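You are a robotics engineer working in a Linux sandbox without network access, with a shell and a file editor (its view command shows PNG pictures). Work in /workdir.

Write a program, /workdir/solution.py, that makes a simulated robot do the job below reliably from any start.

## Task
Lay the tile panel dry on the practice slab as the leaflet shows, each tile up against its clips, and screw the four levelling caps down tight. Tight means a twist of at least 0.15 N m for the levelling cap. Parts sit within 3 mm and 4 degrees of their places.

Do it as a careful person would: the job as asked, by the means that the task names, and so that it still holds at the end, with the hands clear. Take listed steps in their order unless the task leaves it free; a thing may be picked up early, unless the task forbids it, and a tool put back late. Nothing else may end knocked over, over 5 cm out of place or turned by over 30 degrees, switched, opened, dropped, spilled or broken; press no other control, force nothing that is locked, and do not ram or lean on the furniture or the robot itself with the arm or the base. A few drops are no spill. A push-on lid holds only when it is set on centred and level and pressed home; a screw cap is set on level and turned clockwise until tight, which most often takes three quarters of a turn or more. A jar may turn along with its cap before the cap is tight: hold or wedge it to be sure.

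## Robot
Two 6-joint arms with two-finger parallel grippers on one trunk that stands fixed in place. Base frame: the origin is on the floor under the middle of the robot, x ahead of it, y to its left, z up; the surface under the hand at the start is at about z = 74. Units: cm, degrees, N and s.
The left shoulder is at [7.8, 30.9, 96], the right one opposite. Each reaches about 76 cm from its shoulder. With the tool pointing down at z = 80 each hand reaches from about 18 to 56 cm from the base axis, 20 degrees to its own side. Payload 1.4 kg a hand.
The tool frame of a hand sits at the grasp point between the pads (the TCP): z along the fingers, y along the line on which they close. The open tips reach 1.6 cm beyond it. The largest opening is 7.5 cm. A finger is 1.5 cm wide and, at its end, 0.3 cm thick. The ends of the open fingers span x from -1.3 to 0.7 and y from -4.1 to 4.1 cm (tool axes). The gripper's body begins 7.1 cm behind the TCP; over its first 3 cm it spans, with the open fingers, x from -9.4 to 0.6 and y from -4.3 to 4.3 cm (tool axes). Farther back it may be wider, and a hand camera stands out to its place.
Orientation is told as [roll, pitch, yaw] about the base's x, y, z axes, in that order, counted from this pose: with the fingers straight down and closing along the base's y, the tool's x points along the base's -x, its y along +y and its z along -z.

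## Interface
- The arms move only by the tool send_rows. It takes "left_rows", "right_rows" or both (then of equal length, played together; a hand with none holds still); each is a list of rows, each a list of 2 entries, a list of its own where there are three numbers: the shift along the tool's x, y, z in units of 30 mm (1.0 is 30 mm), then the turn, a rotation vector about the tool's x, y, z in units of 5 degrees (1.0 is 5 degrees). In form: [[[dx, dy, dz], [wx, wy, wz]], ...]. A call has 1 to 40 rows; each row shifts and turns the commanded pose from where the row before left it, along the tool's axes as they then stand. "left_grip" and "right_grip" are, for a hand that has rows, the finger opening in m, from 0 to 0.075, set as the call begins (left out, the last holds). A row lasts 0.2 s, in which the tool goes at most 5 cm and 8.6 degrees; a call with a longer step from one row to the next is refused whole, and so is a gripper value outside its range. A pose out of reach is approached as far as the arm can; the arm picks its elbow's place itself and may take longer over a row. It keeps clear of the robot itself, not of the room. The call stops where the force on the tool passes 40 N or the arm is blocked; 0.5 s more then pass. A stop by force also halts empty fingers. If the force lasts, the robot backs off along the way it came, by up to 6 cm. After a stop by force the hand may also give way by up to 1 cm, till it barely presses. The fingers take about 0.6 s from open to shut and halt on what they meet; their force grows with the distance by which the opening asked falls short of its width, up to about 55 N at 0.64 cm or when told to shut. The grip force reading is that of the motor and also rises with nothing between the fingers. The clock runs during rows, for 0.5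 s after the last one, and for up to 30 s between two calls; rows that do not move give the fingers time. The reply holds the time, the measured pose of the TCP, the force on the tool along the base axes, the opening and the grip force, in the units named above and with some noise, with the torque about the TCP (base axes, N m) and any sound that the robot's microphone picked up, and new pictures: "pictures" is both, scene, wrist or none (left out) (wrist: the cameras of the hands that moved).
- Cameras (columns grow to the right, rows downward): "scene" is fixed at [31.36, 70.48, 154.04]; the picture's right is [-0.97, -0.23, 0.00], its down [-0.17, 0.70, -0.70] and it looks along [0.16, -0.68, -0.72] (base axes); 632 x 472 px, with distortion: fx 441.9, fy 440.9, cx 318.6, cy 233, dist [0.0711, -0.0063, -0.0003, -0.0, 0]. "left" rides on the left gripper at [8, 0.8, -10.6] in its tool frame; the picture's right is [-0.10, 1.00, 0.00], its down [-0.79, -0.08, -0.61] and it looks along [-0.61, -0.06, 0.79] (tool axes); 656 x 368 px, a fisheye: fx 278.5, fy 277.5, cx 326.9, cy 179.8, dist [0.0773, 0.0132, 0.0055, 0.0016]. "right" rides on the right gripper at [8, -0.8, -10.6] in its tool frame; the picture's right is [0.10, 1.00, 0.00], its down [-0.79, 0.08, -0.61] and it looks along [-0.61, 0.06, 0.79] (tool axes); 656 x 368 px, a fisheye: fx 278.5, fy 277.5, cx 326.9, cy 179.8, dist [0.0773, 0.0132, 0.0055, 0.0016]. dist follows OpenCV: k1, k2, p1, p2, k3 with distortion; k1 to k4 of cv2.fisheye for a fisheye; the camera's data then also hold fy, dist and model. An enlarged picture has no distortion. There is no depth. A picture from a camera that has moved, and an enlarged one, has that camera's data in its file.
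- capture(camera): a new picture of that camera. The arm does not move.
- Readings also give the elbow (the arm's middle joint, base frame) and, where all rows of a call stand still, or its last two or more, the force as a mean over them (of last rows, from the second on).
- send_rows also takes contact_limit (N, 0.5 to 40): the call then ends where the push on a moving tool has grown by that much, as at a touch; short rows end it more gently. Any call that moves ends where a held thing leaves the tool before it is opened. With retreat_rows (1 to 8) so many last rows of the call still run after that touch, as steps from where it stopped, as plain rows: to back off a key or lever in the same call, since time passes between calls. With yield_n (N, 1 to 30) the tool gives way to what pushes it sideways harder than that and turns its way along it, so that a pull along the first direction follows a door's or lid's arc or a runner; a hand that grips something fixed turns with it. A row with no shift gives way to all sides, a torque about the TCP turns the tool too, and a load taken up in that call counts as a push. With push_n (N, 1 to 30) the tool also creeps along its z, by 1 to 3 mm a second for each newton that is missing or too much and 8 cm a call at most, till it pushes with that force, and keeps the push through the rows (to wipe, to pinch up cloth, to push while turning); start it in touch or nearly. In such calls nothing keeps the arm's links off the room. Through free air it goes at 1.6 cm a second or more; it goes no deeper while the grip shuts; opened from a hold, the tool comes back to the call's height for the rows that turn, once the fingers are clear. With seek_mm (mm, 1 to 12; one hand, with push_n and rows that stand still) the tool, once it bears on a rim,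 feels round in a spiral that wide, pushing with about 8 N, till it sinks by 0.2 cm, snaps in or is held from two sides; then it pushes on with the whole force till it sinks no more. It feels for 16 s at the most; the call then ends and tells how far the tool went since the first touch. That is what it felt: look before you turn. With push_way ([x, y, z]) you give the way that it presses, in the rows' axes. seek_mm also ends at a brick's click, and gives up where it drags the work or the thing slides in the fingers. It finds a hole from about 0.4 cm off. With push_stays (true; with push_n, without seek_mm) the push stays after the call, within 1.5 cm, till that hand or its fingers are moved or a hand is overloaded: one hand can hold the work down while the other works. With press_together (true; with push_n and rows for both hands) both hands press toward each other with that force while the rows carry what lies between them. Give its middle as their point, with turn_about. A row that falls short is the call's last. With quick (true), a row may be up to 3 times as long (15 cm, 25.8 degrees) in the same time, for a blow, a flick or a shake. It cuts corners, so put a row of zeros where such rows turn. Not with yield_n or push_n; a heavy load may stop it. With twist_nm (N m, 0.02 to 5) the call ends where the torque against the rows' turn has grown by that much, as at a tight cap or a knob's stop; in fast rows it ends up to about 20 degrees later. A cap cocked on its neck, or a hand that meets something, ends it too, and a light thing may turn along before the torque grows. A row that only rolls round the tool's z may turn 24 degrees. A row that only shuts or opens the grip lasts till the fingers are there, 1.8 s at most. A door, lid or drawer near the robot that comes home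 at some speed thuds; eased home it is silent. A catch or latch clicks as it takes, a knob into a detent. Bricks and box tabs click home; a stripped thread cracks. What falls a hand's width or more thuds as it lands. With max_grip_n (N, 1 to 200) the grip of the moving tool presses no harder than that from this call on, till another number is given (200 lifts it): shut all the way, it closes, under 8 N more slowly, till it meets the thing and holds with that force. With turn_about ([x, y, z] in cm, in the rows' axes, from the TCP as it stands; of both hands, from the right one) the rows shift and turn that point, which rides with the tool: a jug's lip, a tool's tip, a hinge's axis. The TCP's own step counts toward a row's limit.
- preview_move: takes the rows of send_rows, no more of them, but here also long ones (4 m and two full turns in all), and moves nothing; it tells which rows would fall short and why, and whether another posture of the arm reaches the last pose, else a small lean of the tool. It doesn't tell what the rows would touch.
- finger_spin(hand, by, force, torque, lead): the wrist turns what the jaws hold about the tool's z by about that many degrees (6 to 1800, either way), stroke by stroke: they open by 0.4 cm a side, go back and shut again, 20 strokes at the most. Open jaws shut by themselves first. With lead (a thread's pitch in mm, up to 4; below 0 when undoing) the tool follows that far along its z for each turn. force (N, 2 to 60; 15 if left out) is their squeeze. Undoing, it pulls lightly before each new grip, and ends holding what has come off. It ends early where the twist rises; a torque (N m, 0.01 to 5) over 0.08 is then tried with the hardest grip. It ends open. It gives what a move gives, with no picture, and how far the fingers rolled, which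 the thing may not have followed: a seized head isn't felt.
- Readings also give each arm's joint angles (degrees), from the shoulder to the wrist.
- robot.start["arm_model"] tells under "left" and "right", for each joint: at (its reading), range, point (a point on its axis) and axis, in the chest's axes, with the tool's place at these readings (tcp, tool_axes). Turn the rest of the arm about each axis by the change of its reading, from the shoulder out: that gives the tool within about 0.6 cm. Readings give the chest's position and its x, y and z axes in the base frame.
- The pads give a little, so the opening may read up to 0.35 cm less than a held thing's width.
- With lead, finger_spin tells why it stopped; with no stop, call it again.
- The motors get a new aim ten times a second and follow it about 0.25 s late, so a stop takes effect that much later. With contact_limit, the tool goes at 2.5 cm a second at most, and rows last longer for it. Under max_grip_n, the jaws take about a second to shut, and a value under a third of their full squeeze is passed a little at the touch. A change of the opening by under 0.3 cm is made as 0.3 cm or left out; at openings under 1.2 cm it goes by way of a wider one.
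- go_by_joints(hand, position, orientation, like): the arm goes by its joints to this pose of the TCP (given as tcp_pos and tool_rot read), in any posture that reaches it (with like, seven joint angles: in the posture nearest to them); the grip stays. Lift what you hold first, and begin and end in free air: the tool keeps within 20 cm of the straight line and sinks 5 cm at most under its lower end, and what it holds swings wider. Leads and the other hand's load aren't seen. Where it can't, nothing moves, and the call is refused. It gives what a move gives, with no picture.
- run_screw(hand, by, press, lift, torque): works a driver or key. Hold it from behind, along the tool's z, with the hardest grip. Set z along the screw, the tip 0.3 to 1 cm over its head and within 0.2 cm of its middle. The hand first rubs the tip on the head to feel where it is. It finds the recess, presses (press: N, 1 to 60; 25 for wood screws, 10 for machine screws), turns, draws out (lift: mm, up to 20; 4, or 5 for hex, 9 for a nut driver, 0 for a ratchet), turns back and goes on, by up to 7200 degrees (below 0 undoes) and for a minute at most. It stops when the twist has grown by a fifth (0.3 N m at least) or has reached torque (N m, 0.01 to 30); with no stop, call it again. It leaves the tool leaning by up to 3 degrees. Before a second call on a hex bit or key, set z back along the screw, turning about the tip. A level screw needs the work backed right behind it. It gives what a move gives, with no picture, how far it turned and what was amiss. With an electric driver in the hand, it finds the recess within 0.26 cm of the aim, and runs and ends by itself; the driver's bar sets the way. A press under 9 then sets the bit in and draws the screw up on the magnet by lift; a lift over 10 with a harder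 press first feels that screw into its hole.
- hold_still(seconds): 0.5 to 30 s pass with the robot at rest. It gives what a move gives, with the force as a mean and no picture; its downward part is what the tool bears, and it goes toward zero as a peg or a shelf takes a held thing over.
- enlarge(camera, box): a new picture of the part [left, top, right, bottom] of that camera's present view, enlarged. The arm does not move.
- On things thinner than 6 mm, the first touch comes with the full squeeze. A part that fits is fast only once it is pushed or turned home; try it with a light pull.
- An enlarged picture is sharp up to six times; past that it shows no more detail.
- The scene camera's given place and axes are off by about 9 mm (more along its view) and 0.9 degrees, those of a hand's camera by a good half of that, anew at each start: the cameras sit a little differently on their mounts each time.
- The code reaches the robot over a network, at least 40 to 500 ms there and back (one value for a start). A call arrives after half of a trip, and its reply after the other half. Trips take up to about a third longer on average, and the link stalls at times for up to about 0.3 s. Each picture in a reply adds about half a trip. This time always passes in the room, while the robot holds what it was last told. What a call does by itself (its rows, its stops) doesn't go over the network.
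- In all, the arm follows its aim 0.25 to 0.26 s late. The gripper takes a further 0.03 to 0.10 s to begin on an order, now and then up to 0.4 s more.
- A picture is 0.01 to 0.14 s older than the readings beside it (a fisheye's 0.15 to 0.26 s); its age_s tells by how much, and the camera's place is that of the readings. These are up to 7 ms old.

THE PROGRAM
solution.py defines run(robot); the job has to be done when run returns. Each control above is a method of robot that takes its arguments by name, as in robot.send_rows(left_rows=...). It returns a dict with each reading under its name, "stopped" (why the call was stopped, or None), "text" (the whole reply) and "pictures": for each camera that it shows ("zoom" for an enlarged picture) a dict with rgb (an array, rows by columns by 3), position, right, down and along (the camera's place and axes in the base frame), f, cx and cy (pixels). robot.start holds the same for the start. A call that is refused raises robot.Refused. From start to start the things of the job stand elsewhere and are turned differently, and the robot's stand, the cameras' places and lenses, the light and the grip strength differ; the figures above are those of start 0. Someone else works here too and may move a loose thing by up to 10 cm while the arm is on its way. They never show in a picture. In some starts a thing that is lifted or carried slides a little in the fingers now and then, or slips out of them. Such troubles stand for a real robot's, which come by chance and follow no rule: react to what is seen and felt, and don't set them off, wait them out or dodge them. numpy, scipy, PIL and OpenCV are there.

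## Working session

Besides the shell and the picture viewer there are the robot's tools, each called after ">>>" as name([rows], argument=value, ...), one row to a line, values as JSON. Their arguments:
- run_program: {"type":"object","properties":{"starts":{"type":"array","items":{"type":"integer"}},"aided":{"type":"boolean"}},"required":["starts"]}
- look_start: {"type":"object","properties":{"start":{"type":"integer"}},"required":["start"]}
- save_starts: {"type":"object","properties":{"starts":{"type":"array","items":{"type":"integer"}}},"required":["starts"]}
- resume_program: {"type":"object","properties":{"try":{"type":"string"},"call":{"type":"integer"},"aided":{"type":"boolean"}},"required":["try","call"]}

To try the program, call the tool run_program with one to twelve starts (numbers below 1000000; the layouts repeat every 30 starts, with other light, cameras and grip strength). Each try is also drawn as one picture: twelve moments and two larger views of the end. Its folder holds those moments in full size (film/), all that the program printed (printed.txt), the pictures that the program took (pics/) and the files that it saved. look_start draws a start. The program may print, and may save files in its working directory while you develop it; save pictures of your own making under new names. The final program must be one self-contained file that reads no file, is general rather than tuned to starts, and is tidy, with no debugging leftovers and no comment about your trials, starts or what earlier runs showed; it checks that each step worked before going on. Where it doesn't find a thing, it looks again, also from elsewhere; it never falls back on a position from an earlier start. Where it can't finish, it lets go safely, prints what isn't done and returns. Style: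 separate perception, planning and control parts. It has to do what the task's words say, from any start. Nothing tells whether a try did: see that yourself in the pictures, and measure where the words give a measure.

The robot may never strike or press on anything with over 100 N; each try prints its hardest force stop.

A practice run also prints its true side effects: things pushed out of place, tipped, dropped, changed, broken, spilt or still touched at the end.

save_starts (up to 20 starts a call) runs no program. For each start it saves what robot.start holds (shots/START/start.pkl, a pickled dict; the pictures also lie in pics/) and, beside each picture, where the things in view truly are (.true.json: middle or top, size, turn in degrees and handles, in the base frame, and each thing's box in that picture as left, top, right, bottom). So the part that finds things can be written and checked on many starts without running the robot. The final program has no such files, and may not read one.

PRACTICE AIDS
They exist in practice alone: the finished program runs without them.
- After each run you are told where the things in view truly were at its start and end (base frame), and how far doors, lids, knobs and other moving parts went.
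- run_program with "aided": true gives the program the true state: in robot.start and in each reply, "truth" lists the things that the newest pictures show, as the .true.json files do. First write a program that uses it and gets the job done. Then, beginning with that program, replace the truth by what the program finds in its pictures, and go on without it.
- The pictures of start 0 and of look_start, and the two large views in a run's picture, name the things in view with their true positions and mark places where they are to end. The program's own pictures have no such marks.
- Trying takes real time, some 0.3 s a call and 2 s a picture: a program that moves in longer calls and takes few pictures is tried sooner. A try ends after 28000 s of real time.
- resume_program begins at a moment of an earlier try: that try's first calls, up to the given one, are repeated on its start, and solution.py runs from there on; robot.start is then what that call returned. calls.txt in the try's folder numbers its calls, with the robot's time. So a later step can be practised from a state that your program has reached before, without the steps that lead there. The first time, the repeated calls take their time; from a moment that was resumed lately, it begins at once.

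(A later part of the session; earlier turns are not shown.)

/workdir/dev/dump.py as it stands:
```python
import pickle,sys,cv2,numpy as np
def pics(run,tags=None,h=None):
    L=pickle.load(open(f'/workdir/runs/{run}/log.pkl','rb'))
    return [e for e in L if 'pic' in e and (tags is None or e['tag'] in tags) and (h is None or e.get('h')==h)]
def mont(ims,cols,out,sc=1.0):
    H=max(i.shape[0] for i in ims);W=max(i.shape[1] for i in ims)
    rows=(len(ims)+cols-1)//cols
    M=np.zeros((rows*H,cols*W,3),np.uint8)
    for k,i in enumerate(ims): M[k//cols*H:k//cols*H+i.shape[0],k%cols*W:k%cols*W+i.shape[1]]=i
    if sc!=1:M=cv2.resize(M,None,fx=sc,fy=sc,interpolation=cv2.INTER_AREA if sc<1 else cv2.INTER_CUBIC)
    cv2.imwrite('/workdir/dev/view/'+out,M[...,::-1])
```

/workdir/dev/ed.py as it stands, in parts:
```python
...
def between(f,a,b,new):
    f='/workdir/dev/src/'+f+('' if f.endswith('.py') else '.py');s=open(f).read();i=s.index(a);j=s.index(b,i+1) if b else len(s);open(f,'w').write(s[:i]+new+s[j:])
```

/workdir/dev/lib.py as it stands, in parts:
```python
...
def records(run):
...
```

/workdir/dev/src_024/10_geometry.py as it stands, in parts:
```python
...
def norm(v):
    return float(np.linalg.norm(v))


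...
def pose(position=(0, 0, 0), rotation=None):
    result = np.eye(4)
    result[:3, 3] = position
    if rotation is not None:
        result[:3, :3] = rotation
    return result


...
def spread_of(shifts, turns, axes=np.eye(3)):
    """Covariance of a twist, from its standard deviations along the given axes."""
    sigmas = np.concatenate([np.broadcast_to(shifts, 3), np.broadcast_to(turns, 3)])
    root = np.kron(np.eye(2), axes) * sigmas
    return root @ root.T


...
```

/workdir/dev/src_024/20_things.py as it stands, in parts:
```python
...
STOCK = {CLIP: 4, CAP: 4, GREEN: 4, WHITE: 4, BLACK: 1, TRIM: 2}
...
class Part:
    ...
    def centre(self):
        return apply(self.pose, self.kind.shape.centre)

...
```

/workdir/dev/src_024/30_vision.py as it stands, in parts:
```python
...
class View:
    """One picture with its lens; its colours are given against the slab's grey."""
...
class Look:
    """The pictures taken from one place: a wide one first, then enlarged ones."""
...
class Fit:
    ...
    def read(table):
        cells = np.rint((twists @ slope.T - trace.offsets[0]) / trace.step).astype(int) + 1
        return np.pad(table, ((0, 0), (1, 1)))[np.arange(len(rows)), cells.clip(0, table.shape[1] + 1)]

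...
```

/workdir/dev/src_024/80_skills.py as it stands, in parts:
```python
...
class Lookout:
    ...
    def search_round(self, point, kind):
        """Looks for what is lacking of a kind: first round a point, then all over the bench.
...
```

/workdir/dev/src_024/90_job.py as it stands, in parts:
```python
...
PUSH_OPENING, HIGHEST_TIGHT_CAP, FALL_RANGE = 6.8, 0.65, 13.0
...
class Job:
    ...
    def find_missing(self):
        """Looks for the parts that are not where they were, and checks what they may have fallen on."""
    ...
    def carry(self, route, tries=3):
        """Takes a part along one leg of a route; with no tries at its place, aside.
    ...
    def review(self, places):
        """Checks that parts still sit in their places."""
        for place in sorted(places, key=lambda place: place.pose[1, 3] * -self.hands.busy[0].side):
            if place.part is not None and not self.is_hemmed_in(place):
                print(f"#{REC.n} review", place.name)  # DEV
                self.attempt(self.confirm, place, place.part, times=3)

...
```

```bash
cd /workdir/dev; cat src/62_grips.py src/64_routes.py
```

```text
# =============================================================================
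# Planning: how parts can be held, and where they go
# =============================================================================

@functools.cache
def symmetries(kind):
    """The turns that leave a part looking the same."""
    turns = [flat_pose((0, 0, 0), yaw) for yaw in range(0, 360, 15 if kind is CAP else 180)]
    if kind is TRIM:
        turns += [turned_about(p, X_AXIS * 180, kind.shape.centre) for p in turns]
    return np.array(turns)


@dataclass(eq=False)
class Grip:
    """The tool's pose in a part's frame, and the part's width between the pads."""
    tool: np.ndarray
    width: float
    cost: float = 0.0

    def opening(self, gap):
        """An opening that leaves a gap on either side; the jaws make no narrow opening exactly."""
        return min(max(self.width + 2 * gap, 1.3), WIDEST_OPENING)


def pinch(yaw, tilt, point, width, cost=0.0, tips=None):
    """A grip with the middle of the pads at a point or, if given, with the fingertips at that height."""
    rotation = tool_rotation(yaw, tilt)
    tool = pose(point - rotation[:, 2] * 0.8, rotation)
    if tips is not None:
        tool[2, 3] += tips - apply(tool, [(-0.6, 0, FINGER_TIP), (0.6, 0, FINGER_TIP)])[:, 2].min()
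    return Grip(tool, width, cost + min(max(abs(tilt - 10) - 12, 0) / 25, 1.3) ** 2)


@functools.cache
def grips(kind):
    tilts = (-15, 0, 10, 20, 30, 38, 46)
    if kind.sort == "tile":
        return [pinch(90, tilt, (0, along, 0), 5.0, (along / 4) ** 2, 0.2)
                for tilt in tilts for along in (-3, -1.5, 0, 1.5, 3)]
    if kind is TRIM:
        pairs = list(itertools.product(tilts, range(-6, 7, 2)))
        upright = [pinch(0, tilt, (along, 0, 0), 1.0, (along / 4.5) ** 2, 0.6) for tilt, along in pairs]
        lying = [pinch(0, tilt, (along, 0, 0), 1.3, (along / 4.5) ** 2, -0.3) for tilt, along in pairs]
        on_side = pose(kind.shape.centre, turn(X_AXIS * 90))
        return upright + [Grip(on_side @ grip.tool, grip.width, grip.cost) for grip in lying]
    tilts += (58, 72, 90, 110, 122, 128, 134, 140, 160, 180, -30, -40, -50, -70, -90, -110, -130, -155)
    if kind is CLIP:
        options = [pinch(yaw, tilt, (0, 0, height), width, cost + abs(height - 2.2))
                   for yaw, width, cost in ((90, 0.29, 0.0), (0, 1.46, 0.3)) for tilt in tilts for height in (2.2, 2.6)]
        options += [pinch(yaw, tilt, (0, 0, 0.1), width, 1.5) for yaw, width in ((90, 3.0), (0, 3.6))
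                    for tilt in tilts if abs(tilt) > 60]
    else:
        options = [pinch(0, tilt, (0, 0, height), width, cost) for tilt in tilts
                   for height, width, cost in ((2.4, 2.6, 0.0), (2.9, 2.6, 0.6), (0.3, 3.76, 1.5))]
    return [grip for grip in options
            if kind.shape.distance(apply(grip.tool, finger_points(grip.width, grip.width))).min() > 0.04]


@functools.cache
def approaches(kind, grip):
    """The tool's poses in the part's frame from which a grip comes about, and their costs.
    A trim may be taken with the hand rolled over, for reach: it squares up between the pads."""
    tools, costs = [grip.tool], [0.0]
    for roll in (12, -12, 22, -22, 32, -32) if kind is TRIM else ():
        down = -UP if grip.width < 1.1 else Y_AXIS
        rolled = turned_about(grip.tool, X_AXIS * roll, kind.shape.centre)
        deepest = (apply(rolled, finger_points(grip.width, grip.opening(0.65))) @ down).max()
        tools.append(shifted(rolled, down * ((kind.shape.corners @ down).max() - 0.15 - deepest)))
        costs.append(0.6 + abs(roll) / 12)
    return np.array(tools), np.array(costs)


@dataclass
class Stage:
    """A part's pose on its way, the point on which it bears there, and the way it is pushed against its guides."""
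    pose: np.ndarray
    point: np.ndarray
    push: np.ndarray


@dataclass(eq=False)
class Way:
    """How a part comes to rest: from that height down to its first stage, then on through the others.
    A way that binds the part can't be gone back."""
    stages: list
    height: float
    rest: np.ndarray
    cost: float = 0.0
    binds: bool = False

    @property
    def poses(self):
        return np.array([shifted(self.stages[0].pose, UP * self.height)] + [stage.pose for stage in self.stages])


def straight_down(end, rest):
    return Way([Stage(end, end[:3, 3], np.zeros(3))], 2.0, rest)


def edge_first(rest, half, toward, steps, height, cost=0.0):
    """A way on which a part leans toward a corner of its place, touches down a little short of it
    and slides up to the guides there. Each step has the leans toward x and toward y, and by how
    much the part is short in x and in y."""
    toward, stages = np.array([*toward, 0.0]), []
    corner, guided = toward * (*half, 0.0), np.array([*steps[0][1], 0.0]) > 0
    for leans, short in steps:
        leans, short = np.array([*leans, 0.0]), np.array([*short, 0.0])
        leaning = turned_about(rest, np.cross(UP, toward * leans), rest[:3, 3] + corner)
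        stages.append(Stage(shifted(leaning, -toward * short), rest[:3, 3] + corner * (leans > 0) - toward * short,
                            toward * (guided & (short == 0))))
    return Way(stages, height, rest, cost)


@dataclass(eq=False)
class Place:
    """Where a part belongs, and the ways of bringing it there. outward points to where a tile that
    has to be pushed up to its clips comes from. It is disturbed if a try at it has gone wrong since its
    neighbours were checked, and faulty if its part seems amiss and can't be put right."""
    name: str
    kind: Kind
    pose: np.ndarray
    ways: list
    outward: np.ndarray = None
    part: Part = None
    tries: int = 0
    rejections: int = 0
    tight: bool = False
    disturbed: bool = False
    faulty: bool = False

    def error(self, part):
        """The twist from this place to a part."""
        turns = [turn_vector(alike[:3, :3] @ self.pose[:3, :3].T) for alike in part.pose @ symmetries(self.kind)]
        return np.r_[part.centre - apply(self.pose, self.kind.shape.centre), min(turns, key=norm)]

    def levelled(self, part):
        """The pose that a part has if it lies level between the guides of this place, and its spread."""
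        free = np.array([self.outward is not None, False, self.kind is CAP, False, False, self.kind is not TRIM])
        sigmas = np.where(free, (0.2, 0.2, 0.4, 0.2, 0.2, 1.5), (0.09, 0.08, 0.06, 0.2, 0.2, 0.4))
        return moved(self.pose, self.error(part) * free), spread_of(sigmas[:3], sigmas[3:])

    def excess(self, part):
        """By how much a part's errors pass their limits. A cap may stand anywhere on its thread.
        Where a part can't be got to sit better, the task's own limits will do."""
        error, limits = self.error(part), SEATING_LIMITS[self.kind.sort]
        if self.kind is CAP:
            error[2] -= np.clip(error[2], 0, THREAD_LENGTH)
        return np.abs(error) - (limits if self.rejections < 3 else np.maximum(limits, TASK_LIMITS))

    def admits(self, part):
        return bool((self.excess(part) < 0).all())

    def is_plain(self, part):
        """Whether a part has been measured well enough to tell if it sits in this place."""
        excess, sigmas = self.excess(part), np.sqrt(np.diag(part.spread))
        return (excess > 2 * sigmas).any() or (excess < -sigmas).all()

    def gap(self, part):
        """How far a tile that lies flat in line with its clips has to be pushed to be up against them."""
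        error = self.error(part)
        if self.outward is None or np.any(np.abs(error) > (2.0, 0.45, 0.3, 2.0, 3.0, 10.0)):
            return 0.0
        return error[:3] @ self.outward + 4.5 * math.radians(abs(error[5]))

    def is_blocked_at(self, points):
        """Whether something that reaches to these points leaves too little room to bring a part here."""
        room = self.kind.shape.corners.max(axis=0)[:2] + ROOM_ROUND_PLACE
        inside = (np.abs(apply(inverse(self.pose), points)[:, :2]) < room).all(axis=1)
        return bool((inside & (points[:, 2] > 0.2)).any())

    def borders(self, other):
        return other is not self and norm(other.pose[:2, 3] - self.pose[:2, 3]) < 8


CORNERS = list(itertools.product((1, -1), repeat=2))
SEATING_LIMITS = {"trim": (0.22, 0.22, 0.2, 8.0, 0.9, 1.5), "clip": (0.17, 0.17, 0.2, 2.4, 2.4, 3.5),
                  "tile": (0.27, 0.38, 0.23, 1.7, 2.6, 3.0), "cap": (0.45, 0.45, 0.4, 10.0, 10.0, 180.0)}
TASK_LIMITS = (0.3, 0.3, 0.3, 4.0, 4.0, 4.0)
FINGER_ROOM, ROOM_ROUND_PLACE, LARGEST_GAP, LARGEST_CLAMPED_GAP = 0.7, 1.4, 0.15, 0.35


def trim_place(x, y):
    """A trim comes in from the outer side of its groove, where no tile can be in its way."""
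    rest = flat_pose((x, y, -GROOVE_DEPTH))
    steps = [((1.3, 15), (0.35, 0.28)), ((1.3, 15), (0, 0.28)), ((0, 15), (0, 0.28)),
             ((0, 14), (0, 0)), ((0, 3), (0, 0))]
    ways = [edge_first(rest, (7.85, 0.5), corner, steps, 2.0) for corner in CORNERS if corner[1] * y < 0]
    return Place(f"the edge trim at y = {y:.0f}", TRIM, rest, ways)


def clip_place(x, y):
    rest = flat_pose((x, y, -POCKET_DEPTH))
    ways = [edge_first(rest, (1.5, 1.8), corner, [(leans, (0.36, 0.36)), (leans, (0, 0))], 2.0, (max(leans) - 6) / 15)
            for corner in CORNERS for leans in ((6, 6), (13, 6), (6, 13))]
    return Place(f"the clip at x = {x:.0f}, y = {y:.0f}", CLIP, rest, ways)


def tile_place(kind, row, column):
    """Tiles of the middle row go down between the clips' straps, hardly short, or a corner would catch on one.
    The others are set down a little farther out, where a finger has room, and are then pushed up to their clips.
    A tile whose inner edge is raised has no guide to slide against."""
    rest = flat_pose((row * ROW_PITCH, column * TILE_PITCH, 0.0))
    start, ends = shifted(rest, X_AXIS * row * FINGER_ROOM), [-column] if column else (1, -1)
    rolls = [(1, 0)] + [(side, roll) for side in (1, -1) for roll in ((7, 14, 20) if row else (6,))]
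    ways, short = [], 0.33 if row else 0.06
    for end, (side, roll) in itertools.product(ends, rolls):
        unguided = side == row and roll > 0
        if unguided:
            steps = [((roll, 0), (0, 0.04))] * 3
        else:
            steps = [((roll, 7), (0, short)), ((roll, 7), (0, 0)), ((roll, 0.5), (0, 0))]
        ways.append(edge_first(start, (2.5, 5.0), (side, end), steps, 2.2 if row else 3.6, roll / 12 + 0.3 * unguided))
    name = f"the {kind.name} in the {('near', 'middle', 'far')[row + 1]} row at y = {rest[1, 3]:.0f}"
    return Place(name, kind, shifted(rest, -X_AXIS * row * 0.05), ways, X_AXIS * row if row else None)


def cap_place(x, y):
    """A cap is set on its thread and given a first turn."""
    rest = flat_pose((x, y, TILE_THICKNESS))
    top = rest[:3, 3] + UP * THREAD_LENGTH
    stages = [Stage(flat_pose(top, yaw), top, np.zeros(3)) for yaw in (0, -50)]
    return Place(f"the cap at x = {x:.0f}, y = {y:.0f}", CAP, rest, [Way(stages, 1.5, stages[-1].pose, binds=True)])


def leaflet_steps():
    """The places of each step, in the leaflet's order."""
    rows = (0, (WHITE, BLACK, WHITE)), (1, (GREEN, WHITE, GREEN)), (-1, (GREEN, WHITE, GREEN))
    return [[trim_place(*groove) for groove in GROOVES], [clip_place(*pocket) for pocket in POCKETS],
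            *([tile_place(kind, row, column) for kind, column in zip(kinds, (1, 0, -1))] for row, kinds in rows),
            [cap_place(*pocket) for pocket in POCKETS]]


# =============================================================================
# Planning: which arm takes a part how, and where it is set down in between if it has to be
# =============================================================================

PICK_GAPS, RELEASE_GAP, RELAY_COST = ((0.65, 0.0), (0.25, 1.0)), 0.2, 2.0


def backed_off(tools, height):
    """Poses above others, in the plane of the pads."""
    closing = tools[..., :3, 1]
    return shifted(tools, unit(UP - closing * closing[..., 2:]) * height)


def pick_hover(tools):
    return backed_off(tools, 5.0)


def unlikeness(tools, tool):
    """How much poses differ from one; a cm counts like ten degrees."""
    return np.linalg.norm((tools - tool) * (4, 4, 4, 1), axis=(-2, -1))


def pick_costs(calibration, terrain, tools, grip, gap):
    costs = np.maximum(strain(calibration, tools), strain(calibration, pick_hover(tools))) + tools[..., 2, 1] ** 2
    costs[tools[..., 2, 2] > -0.4] = np.inf
    possible = np.isfinite(costs)
    costs[possible] += terrain.crowding(tools[possible], grip.width, grip.opening(gap))
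    return costs


def put_costs(calibration, terrain, tools, grip):
    """Costs of ways, given by the tool's poses along them in the last axis but two."""
    costs = strain(calibration, tools).max(axis=-1)
    possible = np.isfinite(costs)
    costs[possible] += terrain.crowding(tools[possible][:, -1], grip.width, grip.opening(RELEASE_GAP))
    return costs


def spare_spots(part, terrain, loose, needed):
    """Poses in which a part can rest on the slab or on laid tiles, and a cost for each.
    They had better keep clear of some loose parts and of some places, above all of the first one."""
    shape, lying = part.kind.shape, part.kind.sort in ("cap", "clip") and lean_of(part.pose) > 60
    rotations = [turn(UP * yaw) for yaw in range(0, 180, {"cap": 180, "clip": 45}.get(part.kind.sort, 30))]
    rotations += [turn(UP * yaw) @ part.pose[:3, :3] for yaw in range(0, 360, 30) if lying]
    spots, costs = [], []
    for rotation in rotations:
        skin = (shape.skin[0] - shape.centre) @ rotation.T
        bottom = ((shape.corners - shape.centre) @ rotation.T)[:, 2].min()
        for x, y in itertools.product(np.arange(-8.5, 9, 2.83), np.arange(-13.5, 14, 3.0)):
            under = terrain.heights(skin + (x, y, 0))
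            level = under.max()
            if (-0.1 < level < TILE_THICKNESS + 0.25 and (under > level - 0.15).mean() > 0.8
                    and terrain.heights(skin + (x, y, 0), 0.7).max() < level + 0.15):
                spots.append(pose((x, y, level - bottom) - rotation @ shape.centre, rotation))
                points = skin + (x, y, level - bottom)
                near = any(other.distance(points).min() < 3 for other in loose)
                blocked = [place.is_blocked_at(points) for place in needed]
                costs.append(0.7 * (level > 0.5) + 0.5 * (under < level - 0.15).mean() + 4 * near
                             + 8 * any(blocked[:1]) + 2 * any(blocked))
    return np.array(spots).reshape(-1, 4, 4), np.array(costs)


def release_leans(kind):
    """Leans from which a part falls onto its underside when it is let go, with their costs."""
    angles = {"tile": (12,), "trim": (15, 30), "clip": (20, 38), "cap": (15, 28)}[kind.sort]
    axes = {"tile": (X_AXIS, Y_AXIS), "trim": (X_AXIS,), "clip": (X_AXIS, Y_AXIS), "cap": (Y_AXIS,)}[kind.sort]
    leans = []
    for axis, angle, sign in itertools.product(axes, angles, (1, -1)):
        leaning = pose(rotation=turn(axis * angle * sign))
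        leans.append((shifted(leaning, UP * (0.1 - apply(leaning, kind.shape.corners)[:, 2].min())), 1.0 + angle / 20))
    return leans


@dataclass
class Pick:
    arm: object
    grip: Grip
    tool: np.ndarray
    opening: float
    cost: float

    def is_near(self, other):
        apart = np.abs(twist_between(other.tool, self.tool))
        return self.arm is other.arm and apart[:3].max() < 1.5 and apart[3:].max() < 10


def grip_made(part, pick, tool, opening):
    """The grip that has come about where the fingers have shut with the tool at this pose.
    The part has squared up between the pads; a trim's width tells on which of its sides."""
    planned = inverse(pick.grip.tool)
    centre = apply(planned, part.kind.shape.centre)
    found = turned_about(planned, Y_AXIS * twist_between(np.eye(4), inverse(tool) @ pick.tool)[4], centre)
    found, width = shifted(found, (apply(inverse(tool), part.centre) - centre) * (1, 0, 1)), pick.grip.width
    if part.kind is TRIM and (opening > 1.03) != (width > 1.1):
        found, width = leant(TRIM, found, [X_AXIS * 90])[0], 2.3 - width
    return Grip(inverse(found), width)


@dataclass
class Put:
    """poses: those of the way, turned as the part is held."""
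    way: Way
    poses: np.ndarray
    cost: float
    is_final: bool


class Route:
    """The best means of bringing one part to a place: straight there, or over spare spots from
    which the other arm, or another grip, takes it on. needed are places to be kept clear."""

    def __init__(self, arms, part, place, scene, needed=()):
        self.arms, self.part, self.place, self.scene, self.needed = arms, part, place, scene, needed
        self.turns, self.holds = symmetries(part.kind), list(itertools.product(arms, grips(part.kind)))
        self.terrain = Terrain(scene.others(part))
        self.breadth, self.leans = 0, [(np.eye(4), 0.0)]
        self.spots, self.spot_costs, self.onward = np.zeros((0, 4, 4)), np.zeros(0), np.zeros(0)
        self.direct = self.remaining = np.array([self._to_place(*hold)[0].min() for hold in self.holds])
        self.picks = self._picks()

    def _picks(self, begun=None, loyalty=0.0):
        """For each hold the best way to take the part: like the pick that is begun, unlike those that have failed."""
        terrain, picks = Terrain(self.scene.others(self.part), self.part), []
        for arm, grip in self.holds:
            tools, extras = approaches(self.part.kind, grip)
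            tools = self.part.pose @ self.turns[:, None] @ tools
            if begun is not None:
                extras = extras + loyalty * np.minimum(unlikeness(tools, begun.tool) / 2 + (arm is not begun.arm), 1.0)
            for letdown in self.scene.letdowns_at(self.part):
                alike = np.exp(-(unlikeness(tools, letdown.tool) / 2.5) ** 2)
                extras = extras + 0.5 + (letdown.hand == arm.hand) * (0.3 + 2.5 * alike)
            options = [(pick_costs(arm.calibration, terrain, tools, grip, gap) + extras + extra, gap)
                       for gap, extra in PICK_GAPS]
            costs, gap = min(options, key=lambda option: option[0].min())
            picks.append(Pick(arm, grip, tools[lowest_at(costs)], grip.opening(gap), costs.min() + grip.cost))
        return picks

    def _to_place(self, arm, grip):
        """Costs and tool poses by way and turn."""
        ways = self.place.ways
        tools = np.array([way.poses for way in ways])[:, None] @ (self.turns @ grip.tool)[:, None]
        return put_costs(arm.calibration, self.terrain, tools, grip) + [[way.cost] for way in ways], tools

    def _to_spots(self, arm, grip):
        """Costs and final tool poses by spot, lean and turn."""
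        upright, leans = self.spots[:, 2, 2] > 0.9, np.array([lean for lean, _ in self.leans])
        tools = self.spots[:, None, None] @ (self.turns @ leans[:, None] @ grip.tool)
        costs = put_costs(arm.calibration, self.terrain, np.stack([shifted(tools, UP * 2), tools], -3), grip)
        costs[~upright, 1:] = np.inf
        return costs + [[cost] for _, cost in self.leans], tools

    def _from_spots(self, arm, grip):
        tools = self.spots[:, None] @ (self.turns @ grip.tool)
        return pick_costs(arm.calibration, self.terrain, tools, grip, PICK_GAPS[0][0]).min(axis=1) + grip.cost

    def _reckon(self, taking, leaving):
        """Works out for each spare spot, and from that for each hold, the cost of the rest of the way."""
        for _ in range(4):
            self.onward = (taking + self.remaining[:, None]).min(axis=0) + self.spot_costs + RELAY_COST
            self.remaining = np.minimum(self.direct, (leaving + self.onward).min(axis=1))

    def widen(self, cost):
        """Where a cost is too high, allows for relays first and then for letting go at a lean.
        Gives whether anything has been allowed for."""
        if self.breadth == 2 or cost < (RELAY_COST + 1.5, 9.0)[self.breadth]:
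            return False
        self.breadth += 1
        if self.breadth == 1:
            loose = [other for other in self.scene.loose_but(self.part) if over_slab(other.centre)]
            self.spots, self.spot_costs = spare_spots(self.part, self.terrain, loose, self.needed)
        else:
            self.leans += release_leans(self.part.kind)
        if len(self.spots):
            self._reckon(np.array([self._from_spots(*hold) for hold in self.holds]),
                         np.array([self._to_spots(*hold)[0].min(axis=(1, 2)) for hold in self.holds]))
        return True

    @property
    def cost(self):
        return min(pick.cost + remaining for pick, remaining in zip(self.picks, self.remaining))

    def pick(self):
        """The best way to take the part; None if there is none."""
        costs = [pick.cost + remaining for pick, remaining in zip(self.picks, self.remaining)]
        return self.picks[np.argmin(costs)] if min(costs) < HOPELESS else None

    def renew(self, begun, loyalty):
        """The best pick after a closer look; the one that is begun is kept unless another is better by the loyalty."""
        self.terrain, self.picks = Terrain(self.scene.others(self.part)), self._picks(begun, loyalty)
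        return self.pick()

    def put(self, arm, grip, aside=False):
        """The best way to set the part down from a hold, if asked on a spare spot; None if there is none."""
        costs, tools = self._to_place(arm, grip)
        costs += HOPELESS * aside
        best = lowest_at(costs)
        put = Put(self.place.ways[best[0]], tools[best] @ inverse(grip.tool), costs[best], True)
        if len(self.spots):
            costs, tools = self._to_spots(arm, grip)
            costs += np.minimum(self.onward, 20.0)[:, None, None]
            best = lowest_at(costs)
            if costs[best] < put.cost:
                way = straight_down(tools[best] @ inverse(grip.tool), self.spots[best[0]])
                put = Put(way, way.poses, costs[best], False)
        if self.widen(put.cost - 0.5):
            return self.put(arm, grip, aside)
        return put if put.cost < 2 * HOPELESS else None


class Siding(Route):
    """A route that only takes a part out of the way, to a spare spot from which it can be taken again."""

    def __init__(self, arms, part, place, scene, needed):
        super().__init__(arms, part, place, scene, needed)
        for _ in range(2):
            self.widen(self.cost)

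    def _to_place(self, arm, grip):
        costs, tools = super()._to_place(arm, grip)
        return costs + np.inf, tools

    def _reckon(self, taking, leaving):
        self.onward = taking.min(axis=0) + self.spot_costs
        self.remaining = (leaving + self.onward).min(axis=1)


def best_route(arms, candidates, scene, place):
    """The cheapest route to a place for any of some parts."""
    routes = [Route(arms, part, place, scene) for part in candidates]
    handiest = min(routes, key=lambda route: min(pick.cost for pick in route.picks))
    for _ in range(2):
        handiest.widen(min(route.cost for route in routes))
    return min(routes, key=lambda route: route.cost)
```

```bash
cd /workdir/dev; PYTHONPATH=. python3 - <<'E'
from ed import *
between('90_job','    def find_missing(self):','    def carry(self','''    def find_missing(self):
        """Looks for the parts that are not where they were, and checks what they may have fallen on.
        What is lost from sight on the way is looked for when it is needed."""
        while self.scene.missing and self.hands.held is None:
            *others, part = self.scene.missing
            print(f"#{REC.n} looking for", part.kind.name, part.centre)  # DEV
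            point = np.array([*part.centre[:2], 0.0])
            self.hands.search_round(point, part.kind)
            self.scene.missing = others
            self.review([place for place in self.places if norm(place.pose[:3, 3] - point) < FALL_RANGE])

''')
E
sed -n 48,66p src/90_job.py; grep -n "DROP\|looking for\|no part\|search " /workdir/runs/024_start19/log.txt | cut -c1-170 | awk 'NR<400' | grep -v "search" | head -40
```

```text
        return [part for part in parts if over_slab(part.centre)] or parts

    def route_to(self, place):
        parts = [self.hands.held] if self.hands.held else self.loose(place.kind)
        return best_route(self.hands.arms, parts, self.scene, place) if parts else None

    def next_place(self):
        """The open place of the earliest step; of several, the one that is begun or else the hardest to serve."""
        for step in self.steps:
            places = [place for place in step if place.part is None]
            if places:
                begun = [place for place in places if place.tries]
                return begun[0] if begun else max(places, key=lambda place: getattr(self.route_to(place), "cost", 0))
        return None

    def find_missing(self):
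        """Looks for the parts that are not where they were, and checks what they may have fallen on.
        What is lost from sight on the way is looked for when it is needed."""
        while self.scene.missing and self.hands.held is None:
209:#372 DROP 1 green tile [  5.09 -13.31   3.74]
211:#378 looking for green tile [  5.11 -13.13   3.99]
251:#446 DROP 2 green tile [ 1.64 11.65  4.91]
253:#452 looking for green tile [ 1.99 11.35  5.37]
322:#599 looking for white tile [ 1.95 24.03 -0.48]
351:#645 no part for the green tile in the near row at y = 10
379:#707 no part for the green tile in the near row at y = 10
407:#771 no part for the green tile in the near row at y = 10
```

```bash
cd /workdir/dev; sed -n 249,290p /workdir/runs/024_start19/log.txt | cut -c1-200; ls t7*.py; cat t78.py; cat mz.py
```

```text
   width 4.92 5.0
   #445 grip True  [ 0.06  0.   -0.1   0.03 -0.05  0.1 ] True
#446 DROP 2 green tile [ 1.64 11.65  4.91]
#449 STOPPED in serve: dropped on purpose
#452 looking for green tile [ 1.99 11.35  5.37]
   #454 search [([-9.4, 22.1, -1.3], np.float64(0.74))]
   #456 search [([-10.7, 23.9, -0.3], np.float64(0.89))]
   #458 search [([-10.7, 23.9, -0.3], np.float64(0.89))]
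   #460 search [([-10.7, 23.9, -0.3], np.float64(0.89))]
   #463 search [([-10.7, 23.9, -0.3], np.float64(0.89))]
   #465 search [([-10.7, 23.9, -0.3], np.float64(0.89))]
   #467 search [([-10.8, 24.1, -0.4], np.float64(0.91))]
   #469 search [([-10.8, 24.1, -0.4], np.float64(0.91))]
   #471 search [([-10.8, 24.1, -0.4], np.float64(0.91))]
   #475 search [([-10.8, 24.1, -0.4], np.float64(0.91))]
   #479 search [([-10.8, 24.1, -0.4], np.float64(0.91))]
   #481 search [([-10.7, 24.0, -0.4], np.float64(0.84))]
   #485 search [([-10.7, 24.0, -0.4], np.float64(0.84))]
   #487 search [([-10.7, 24.0, -0.4], np.float64(0.84))]
   #489 search [([-10.7, 24.0, -0.4], np.float64(0.84))]
   #493 search [([-10.7, 23.7, -0.4], np.float64(0.87))]
   #495 search [([-10.7, 23.7, -0.4], np.float64(0.87))]
   #497 search [([-10.7, 23.7, -0.4], np.float64(0.87))]
   #501 search [([-10.7, 23.7, -0.4], np.float64(0.87))]
   #503 search [([-10.7, 23.7, -0.4], np.float64(0.87))]
   #505 search [([-10.7, 23.7, -0.4], np.float64(0.87))]
   #507 search [([-10.7, 23.7, -0.4], np.float64(0.87))]
   #509 search [([-10.7, 23.7, -0.4], np.float64(0.87))]
   #511 search [([-10.7, 23.7, -0.4], np.float64(0.87))]
   TRUE [ 1.3 11.9  1.5] yaw -55.0 tilt 0; [-10.9  24.6  -0.5] yaw 2.0 tilt 0; [ 4.9 10.7  0.5] yaw -90.0 tilt 0; [ 4.7 -9.9  0.5] yaw 90.0 tilt 0
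   HAVE [-10.7  23.7  -0.4] lean 7 c 0.87
#511 review the black tile in the middle row at y = 0
   #514 inspect -80 [0.9] [-0.01  0.11  0.   -0.13  0.01 -0.03] sd [0.01 0.02 0.04 0.22 0.27 0.2 ] True True
#514 review the white tile in the far row at y = 0
   #517 inspect -80 [0.92] [ 0.14  0.05  0.04 -0.   -0.06 -0.02] sd [0.02 0.04 0.04 0.25 0.26 0.25] True True
#517 review the white tile in the middle row at y = 10
   #520 inspect -80 [] [-0.   -0.15  0.01  0.17 -0.15  0.08] sd [0.01 0.05 0.07 0.28 0.55 0.12] True True
   #523 inspect 0 [] [-0.   -0.15  0.01  0.17 -0.15  0.08] sd [0.01 0.05 0.07 0.28 0.55 0.12] True True
   #527 inspect -45 [] [-0.   -0.15  0.01  0.17 -0.15  0.08] sd [0.01 0.05 0.07 0.28 0.55 0.12] True True
   #530 inspect 40 [] [-0.   -0.15  0.01  0.17 -0.15  0.08] sd [0.01 0.05 0.07 0.28 0.55 0.12] True True
#530 review the green tile in the far row at y = 10
   #533 inspect -80 [0.76] [ 0.04  0.03  0.04  0.02  0.01 -0.05] sd [0.03 0.04 0.04 0.19 0.26 0.29] True True
t7.py
t70.py
t71.py
t72.py
t73.py
t74.py
t75.py
t76.py
t77.py
t78.py
exec(open('/workdir/dev/lib.py').read())
import re,collections
M=[];snd=collections.Counter()
for run in sorted(sum((glob.glob(f'/workdir/runs/{b}*') for b in sys.argv[1:]),[])):
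    run=run.split('/')[-1]
    for e in records(run):
        if e[0]=='send_rows':
            h='left' if 'left_rows' in e[1] else 'right'
            for l in e[2]['text'].split('\n'):
                if re.search('sound|crack|thud|click|heard',l):snd[re.sub(r'[\d.]+','#',l)[:90]]+=1
            if 'twist_nm' in e[1]:M.append((abs(e[2][h+'_moment'][2]),run,e[2]['_n'],e[1]['twist_nm'],bool(e[2]['stopped']),len(e[1][h+'_rows'])))
M.sort(reverse=True)
for m in M[:25]:print(m)
print(snd)
import sys,glob,cv2,json,numpy as np,os
# mz.py RUN FROM TO [step] [kind] : montage of pictures with numbers
run,a,b=sys.argv[1],int(sys.argv[2]),int(sys.argv[3]);step=int(sys.argv[4]) if len(sys.argv)>4 else 1
kind=sys.argv[5] if len(sys.argv)>5 else 'wrist'
fs=[f for f in sorted(glob.glob(f'/workdir/runs/{run}/pics/*.png'),key=lambda f:int(os.path.basename(f).split('_')[0])) if a<=int(os.path.basename(f).split('_')[0])<=b and (('zoom' in f)==(kind=='zoom') or kind=='all')][::step]
cols=int(sys.argv[6]) if len(sys.argv)>6 else 4
w=1600//cols;h=int(w*368/656) if kind=='wrist' else int(w*.7)
M=np.zeros(((len(fs)+cols-1)//cols*h,cols*w,3),np.uint8)
for k,f in enumerate(fs):
    i=cv2.imread(f);s=min(w/i.shape[1],h/i.shape[0]);i=cv2.resize(i,None,fx=s,fy=s,interpolation=cv2.INTER_AREA)[:h,:w]
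    cv2.putText(i,os.path.basename(f)[:-4],(3,14),0,.5,(255,255,0),1)
    M[k//cols*h:k//cols*h+i.shape[0],k%cols*w:k%cols*w+i.shape[1]]=i
cv2.imwrite('/tmp/mz.png',M);print(len(fs),M.shape)
```

```bash
cd /workdir/dev; cat src/30_vision.py
```

```text
# =============================================================================
# Perception: pictures, and fitting the edges of a known shape to them
# =============================================================================

GLARE_WEIGHT = 0.5


def colour_space(colours):
    red, green, blue = np.moveaxis(np.maximum(colours, 0) + 0.04, -1, 0)
    return np.stack([np.log(red / green), np.log(blue / green), np.log((red + green + blue) / 3)], -1)


def likeness(blobs, colours):
    """From 0 to 1, how near the colours are to any of some blobs."""
    features = colour_space(colours)
    apart = np.min([(((features - np.float32(middle)) / np.float32(widths)) ** 2).sum(axis=-1)
                    for middle, widths in blobs], axis=0)
    return 1 / (1 + (apart / 6) ** 2)


class View:
    """One picture with its lens; its colours are given against the slab's grey."""

    def __init__(self, picture, grey):
        self.image = cv2.GaussianBlur(np.float32(picture["rgb"] / grey), (0, 0), 0.6)
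        self.size = np.array(self.image.shape[1::-1])
        self.focal = np.array([picture["f"], picture.get("fy", picture["f"])])
        self.centre = np.array([picture["cx"], picture["cy"]])
        self.bend = np.asarray(picture["dist"], float) if picture.get("model") == "fisheye" else None

    def project(self, points):
        """Pixels of points given in the camera's frame."""
        if self.bend is None:
            return points[..., :2] / np.maximum(points[..., 2:], 1e-3) * self.focal + self.centre
        aside = np.hypot(points[..., 0], points[..., 1])
        angle = np.arctan2(aside, points[..., 2])
        bent = angle * np.polyval([*self.bend[::-1], 1.0], angle * angle)
        return points[..., :2] * (bent / np.maximum(aside, 1e-9))[..., None] * self.focal + self.centre

    def rays(self, pixels):
        """Directions, in the camera's frame, in which the pixels look."""
        flat = (np.asarray(pixels, float) - self.centre) / self.focal
        if self.bend is None:
            return unit(np.concatenate([flat, np.ones_like(flat[..., :1])], -1))
        bent = angle = np.linalg.norm(flat, axis=-1, keepdims=True)
        for _ in range(8):
            angle = (angle + bent / np.polyval([*self.bend[::-1], 1.0], angle * angle)) / 2
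        return np.concatenate([unit(flat) * np.sin(angle), np.cos(angle)], -1)

    def shows(self, points, border=4):
        pixels = self.project(points)
        inside = ((pixels > border) & (pixels < self.size - 1 - border)).all(axis=-1)
        return inside & (unit(points)[..., 2] > 0.42)

    def colours(self, pixels):
        """Colours at a grid of pixels."""
        return cv2.remap(self.image, np.float32(pixels), None, cv2.INTER_LINEAR,
                         borderMode=cv2.BORDER_REPLICATE)


@dataclass
class Look:
    """The pictures taken from one place: a wide one first, then enlarged ones."""
    views: list
    eye: np.ndarray
    tool: np.ndarray
    opening: float
    anchored: bool = False

    def in_camera(self, points):
        return apply(inverse(self.eye), points)

    def behind_hand(self, points, margin):
        to_tool = inverse(self.tool)
        hand = hand_shape(round(self.opening, 1))
        return hand.hides(apply(to_tool, self.eye[:3, 3]), apply(to_tool, points), margin)

    def hidden(self, points, others):
        """Which points lie behind the hand or the other parts, or too close to them to tell."""
        result = self.behind_hand(points, 0.12)
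        eye = self.eye[:3, 3]
        sight = unit(points - eye)
        for part in others:
            shape, to_part = part.kind.shape, inverse(part.pose)
            centre = apply(part.pose, shape.centre) - eye
            near = centre @ centre - (sight @ centre) ** 2 < (shape.radius + 0.3) ** 2
            if near.any():
                result[near] |= shape.hides(apply(to_part, eye), apply(to_part, points[near]), 0.1)
        return result

    def sees(self, points):
        return self.views[0].shows(self.in_camera(points)) & ~self.behind_hand(points, 0.2)


def visible_edges(shape, placed, look, others):
    """The edge points of a shape that the camera should see, and which of them are its outline.

    Also gives the share of the outline that nothing else hides."""
    eye = apply(inverse(placed), look.eye[:3, 3])
    sight = unit(eye - shape.points)
    one, other = (sight * shape.one).sum(axis=1), (sight * shape.other).sum(axis=1)
    outline = ((one > 0) != (other > 0)) & ~shape.marked | (shape.owner < 0)
    crease = (np.minimum(one, other) > 0.15) & (((shape.one * shape.other).sum(axis=1) < 0.6) | shape.marked)
    index = np.flatnonzero(outline | crease)
    for i, solid in enumerate(shape.solids if len(shape.solids) > 1 else ()):
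        foreign = shape.owner[index] != i
        index = index[~(foreign & solid.crossed(eye, shape.points[index], 0.01))]
        beyond = shape.points[index] - 2 * shape.radius * sight[index]
        outline[index] &= ~((shape.owner[index] != i) & solid.crossed(eye, beyond))
    whole = max(1, outline[index].sum())
    if others is not None:
        index = index[~look.hidden(apply(placed, shape.points[index]), others)]
    return index, outline[index], whole


class Trace:
    """The edge points of a placed shape in one view, and what the picture holds across them.

    slope tells how many pixels each point moves outward for a twist of the shape; strength tells,
    for each point and each of the offsets, how much it looks like the shape's edge there.
    Points that a sharper view shows are left out. Where a part is sunk in the slab, its outline is the slab's rim.
    """

    def __init__(self, kind, placed, look, view, visible, reach, sharper=()):
        shape, (index, outline, _) = kind.shape, visible
        points = apply(placed, shape.points[index])
        shown = view.shows(look.in_camera(points))
        for other in sharper:
            shown &= ~other.shows(look.in_camera(points))
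        self.index, self.outline, points = index[shown], outline[shown], points[shown]
        self.count = len(self.index)
        if self.count == 0:
            return
        sunk = (points[:, 2] < 0) & over_slab(points) & (kind in (TRIM, CLIP))
        points[sunk, 2] = 0.0
        seen = look.in_camera(points)
        self.pixels = view.project(seen)
        flow = np.stack([view.project(seen + 1e-3 * axis) - self.pixels for axis in look.eye[:3, :3]], -1) / 1e-3
        along = unit(np.einsum("nij,nj->ni", flow, shape.along[self.index] @ placed[:3, :3].T))
        across = np.stack([-along[:, 1], along[:, 0]], 1)
        gain = np.einsum("ni,nij->nj", across, flow)
        outward = (shape.one + shape.other)[self.index] @ placed[:3, :3].T
        sign = np.where((gain * outward).sum(axis=1) < 0, -1.0, 1.0)[:, None]
        self.across, self.gain = across * sign, gain * sign
        free = self.gain - np.outer(self.gain[:, 2] * sunk, UP)
        self.slope = np.concatenate([free, np.radians(np.cross(points - placed[:3, 3], free))], 1)
        self.step = 0.5 if reach <= 4 else 1.0
        self._read(kind, view, along, reach)

    def _read(self, kind, view, along, reach):
        near, far = round(1 / self.step), round(2 / self.step)
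        count = math.ceil(reach / self.step) + far
        offsets = np.arange(-count, count + 1) * self.step
        line = self.pixels[:, None] + self.across[:, None] * offsets[:, None]
        profile = sum(view.colours(line + k * along[:, None]) for k in (-1, 0, 1)) / 3
        self.offsets = offsets[far:-far]
        inner, outer = profile[:, far - near:-far - near], profile[:, far + near:near - far]
        self.contrast = np.linalg.norm(inner - outer, axis=-1)
        relative = self.contrast / (np.linalg.norm(inner + outer, axis=-1) / 2 + 0.25)
        alike = likeness(kind.colours, profile)
        inside, outside = alike[:, :-2 * far], alike[:, 2 * far:]
        if kind.sort == "slab":
            plausible = inside * ((inner - outer).sum(axis=-1) > 0)
        else:
            inside = np.maximum(inside, GLARE_WEIGHT * likeness(kind.glare, profile[:, :-2 * far]))
            plausible = np.where(self.outline[:, None], (0.15 + 0.85 * inside) * (1 - 0.7 * outside),
                                 0.5 * np.minimum(inside, outside))
        self.strength = plausible * relative ** 2 / (relative ** 2 + 0.07 ** 2)

    def matches(self, expected, tolerance):
        """For each point the offset and the strength of the best edge near where it is expected."""
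        before, at, after = self.contrast[:, :-2], self.contrast[:, 1:-1], self.contrast[:, 2:]
        strength = self.strength[:, 1:-1] * (at >= before) * (at > after)
        nearness = np.exp(-0.5 * ((self.offsets[1:-1] - expected[:, None]) / tolerance) ** 2)
        best = np.arange(self.count), np.argmax(strength * nearness * np.sqrt(at), axis=1)
        bend = np.minimum(before[best] - 2 * at[best] + after[best], -1e-6)
        between = np.clip(0.5 * (before[best] - after[best]) / bend, -0.5, 0.5)
        return self.offsets[1:-1][best[1]] + between * self.step, strength[best]


@dataclass
class Fit:
    """agreement: the share of the visible outline that the picture bears out;
    seen: the share of the whole outline that is visible."""
    pose: np.ndarray
    spread: np.ndarray
    agreement: float
    seen: float

    def holds(self, agreement=0.6, seen=0.25):
        return self.agreement >= agreement and self.seen >= seen


def search_twist(trace, spread, offset, information, doubt):
    """The twist that brings most edge points onto edges.

    Twists are drawn from the spread; the best of them are pulled in on ever sharper edges."""
    rows = np.arange(0, trace.count, 1 + trace.count // 160)
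    slope = trace.slope[rows]
    twists = np.random.default_rng(0).standard_normal((1200, 6)) @ np.linalg.cholesky(spread).T
    twists[0] = 0

    def read(table):
        cells = np.rint((twists @ slope.T - trace.offsets[0]) / trace.step).astype(int) + 1
        return np.pad(table, ((0, 0), (1, 1)))[np.arange(len(rows)), cells.clip(0, table.shape[1] + 1)]

    def ranked(support):
        penalty = 0.003 * (((twists + offset) @ information) * (twists + offset)).sum(axis=1)
        return twists[np.argsort(penalty - read(support).mean(axis=1))]

    for blur, kept in zip(np.geomspace(max(doubt / 3, 1.2), 0.8, 4), (40, 24, 12, 6)):
        apart = trace.offsets[:, None] - trace.offsets
        bell = np.exp(-0.5 * (apart / blur) ** 2) * trace.step
        mass = trace.strength[rows] @ bell
        pull = trace.strength[rows] @ (bell * apart) / (mass + 1e-3)
        support = np.tanh(mass / 2)
        twists = ranked(support)[:kept]
        for _ in range(3):
            weighted = slope.T * read(support)[:, None] / (4 * blur ** 2)
            push = np.einsum("kin,kn->ki", weighted, read(pull)) * 1.4 - (twists + offset) @ information
            twists = twists + np.linalg.solve(weighted @ slope + information, push[..., None])[..., 0]
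    return ranked(support)[0]


def refine_twist(kind, traces, offset, information, tolerance):
    """The twist that fits the nearest edges best, with its spread and the share of edges that bear it out.

    Blur and rounded edges make an outline look a little wider or narrower; that is fitted too."""
    outline = np.concatenate([trace.outline for trace in traces])
    pixels_per_cm = np.concatenate([np.linalg.norm(trace.gain, axis=1) for trace in traces])
    slope = np.c_[np.concatenate([trace.slope for trace in traces]), outline * np.hypot(0.3, 0.012 * pixels_per_cm)]
    noise = np.hypot(0.35, 0.015 * pixels_per_cm)
    found = [trace.matches(np.zeros(trace.count), tolerance * 1.5) for trace in traces]
    offsets, strength = (np.concatenate(column) for column in zip(*found))
    prior, usual = linalg.block_diag(information, 1.0), np.r_[-offset, kind.growth / 0.33]
    twist = np.r_[np.zeros(6), usual[6]]
    for _ in range(5):
        misfit = (offsets - slope @ twist) / (noise * tolerance)
        weights = strength / (1 + misfit ** 2) ** 2 / noise ** 2 / 3
        total = prior + slope.T @ (slope * weights[:, None])
        twist = np.linalg.solve(total, slope.T @ (weights * offsets) + prior @ usual)
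    support = (np.abs(offsets - slope @ twist) < 2.2 * noise) & (strength > 0.12)
    weights = np.where(outline, 1.0, min(0.3, 0.2 * outline.sum() / max(1, (~outline).sum())))
    return twist[:6], np.linalg.inv(total)[:6, :6], float(support @ weights / max(weights.sum(), 1))


def fit_shape(kind, guess, spread, look, others=(), scope=1.0):
    """Fits a kind's shape to the pictures, from a guess at its pose with that spread.

    others are the parts that may hide it; with None, not even the hand can.
    scope is the share of the spread that is searched for the best edges."""
    information, placed = np.linalg.inv(spread), guess

    def traces(views, reach):
        visible = visible_edges(kind.shape, placed, look, others)
        found = [Trace(kind, placed, look, view, visible, reach, views[i + 1:]) for i, view in enumerate(views)]
        return [trace for trace in found if trace.count], visible[2]

    def searched(view, doubted):
        for trace in traces([view], 1)[0]:
            doubt = np.sqrt(np.einsum("ni,ij,nj->n", trace.slope, doubted, trace.slope).mean())
            if doubt > 0.8 and trace.count >= 8:
                trace = traces([view], min(3 * doubt + 2, 40))[0][0]
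                return moved(placed, search_twist(trace, doubted, twist_between(guess, placed), information, doubt))
        return placed

    for scale in (scope, 0.35 * scope):
        placed = searched(look.views[0], spread * scale ** 2)
    for views in [look.views[:1]] + [look.views] * (len(look.views) > 1):
        for tolerance in (3.0, 1.8, 1.5):
            found, whole = traces(views, min(4, 2 * tolerance))
            if sum(trace.count for trace in found) < 8:
                return Fit(guess, spread, 0.0, 0.0)
            twist, narrowed, agreement = refine_twist(kind, found, twist_between(guess, placed), information, tolerance)
            placed = moved(placed, twist)
        if len(views) < len(look.views):
            placed = searched(look.views[-1], np.linalg.inv(information + np.linalg.inv(narrowed) / 6))
    return Fit(placed, narrowed, agreement, sum(trace.outline.sum() for trace in found) / whole)
```

```bash
cd /workdir/dev; cat > lk.py <<'E'
exec(open('/workdir/dev/lib.py').read())
KINDS={k.name:k for k in STOCK}
def looks_of(run,a,b):
    """yields n, look, parts"""
    last=None
    for e in records(run):
        if e[0] not in('note','refused'):
            for k,p in e[2]['pictures'].items():
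                if k in('left','right'):last=p
        if e[0]=='note' and e[1].get('tag')=='look' and a<=e[2]<=b:
            d=e[1];p=dict(last,rgb=cv2.imread(last['file'])[...,::-1].copy())
            look=Look([View(p,d['grey'])],d['eye'],d['tool'],d['w'],d['ok'])
            yield e[2],look,[Part(KINDS[n],T,spread_of(0.1,1.0),0.9,pl) for n,T,pl in d['parts']]
E
python3 mz.py 024_start19 453 470 1 wrist 3; grep -n "DROP\|looking for\|no part\|TRUE" /workdir/runs/024_start0/log.txt | cut -c1-220 | head -30;  grep -n "DROP\|looking for\|no part\|TRUE" /workdir/runs/024_start24/log.txt | cut -c1-220 | tail -12
```

```text
3 (299, 1599, 3)
8:#54 DROP 1 edge trim [-6.75 -5.16  2.56]
10:#60 looking for edge trim [-6.84 -5.1   2.63]
12:   TRUE [-6.6 -6.2  0.7] yaw -15.0 tilt 0; [  7.  -34.5  -0.3] yaw 1.0 tilt 0
20:#74 DROP 2 edge trim [-2.1   8.45  3.87]
22:#80 looking for edge trim [-1.83  8.49  4.16]
24:   TRUE [-2.8  8.1  0.7] yaw 54.0 tilt 0; [  6.2 -33.3  -0.3] yaw 1.0 tilt 0
67:#145 looking for levelling clip [ -2.79 -23.35   0.65]
70:   TRUE [  1.  -25.2   0.6] yaw 1.0 tilt 0; [ -5.2 -30.3   0.6] yaw 1.0 tilt 0; [ -5.8 -36.1   0.6] yaw 1.0 tilt 0; [ -8.5 -44.3   0.6] yaw 74.0 tilt 0
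169:#298 DROP 3 black tile [0.46 0.1  4.84]
171:#304 looking for black tile [0.4  0.4  5.04]
173:   TRUE [ 1.4 -1.3  0.8] yaw 95.0 tilt 4
198:#347 DROP 4 black tile [-0.03  0.05  4.34]
213:#378 looking for levelling clip [ 2.71 -5.22  1.35]
221:   TRUE [-2.4 -6.6  1.3] yaw 90.0 tilt 0; [ 3.  -7.2  1.3] yaw 90.0 tilt 0; [4.2 3.1 1.3] yaw 90.0 tilt 0; [-1.1  3.7  1.3] yaw -90.0 tilt 0
232:#410 looking for black tile [ 0.6  -0.66  5.71]
237:   TRUE [ 1.1 -2.3  0.8] yaw 85.0 tilt 4
316:#538 DROP 5 white tile [ -2.43 -20.47   3.96]
318:#544 looking for white tile [ -2.23 -20.3    4.22]
322:   TRUE [-5.9 30.7 -0.5] yaw -1.0 tilt 0; [2.2 8.5 0.5] yaw -90.0 tilt 0; [ -3.9 -22.1   0.6] yaw -72.0 tilt 12; [ 5.6 21.1 -0.5] yaw -3.0 tilt 0
333:#567 DROP 6 white tile [ -0.41 -10.95   5.35]
335:#573 looking for white tile [ -0.12 -10.98   6.13]
339:   TRUE [-5.9 30.7 -0.5] yaw -1.0 tilt 0; [2.2 8.5 0.5] yaw -90.0 tilt 0; [ -0.8 -12.6   1. ] yaw -88.0 tilt 6; [ 5.6 21.1 -0.5] yaw -3.0 tilt 0
445:#766 DROP 7 levelling cap [4.08 5.2  5.96]
447:#772 looking for levelling cap [4.34 5.2  6.51]
472:   TRUE [17.8 36.6  0.7] yaw -91.0 tilt 0
514:#914 DROP 8 green tile [-1.46 21.55  3.28]
516:#920 looking for green tile [-1.41 21.54  3.77]
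519:   TRUE [ -7.2 -10.6   0.5] yaw -89.0 tilt 0; [4.9 9.2 0.5] yaw -91.0 tilt 0; [-1.1 20.9  0. ] yaw -38.0 tilt 6; [  3.4 -11.5   0.5] yaw -90.0 tilt 0
553:#981 DROP 9 white tile [-4.37 13.72  4.7 ]
555:#987 looking for white tile [-4.35 13.62  4.88]
462:#808 DROP 7 levelling cap [4.72 8.29 6.15]
464:#814 looking for levelling cap [4.76 8.26 6.24]
489:   TRUE [ 7.6 43.4  0.7] yaw -90.0 tilt 0
507:#908 DROP 8 levelling cap [10.43 21.34  4.53]
509:#914 looking for levelling cap [10.5  21.37  4.58]
534:   TRUE [ 8.6 23.6  0.7] yaw -89.0 tilt 0
569:#1021 no part for the cap at x = -3, y = -5
594:   TRUE [1.6 7.6 3.8] yaw 132.0 tilt 0
597:#1086 no part for the cap at x = -3, y = -5
622:   TRUE [1.6 7.6 3.8] yaw 132.0 tilt 0
625:#1150 no part for the cap at x = -3, y = -5
651:   TRUE [1.6 7.6 3.8] yaw 132.0 tilt 0
```

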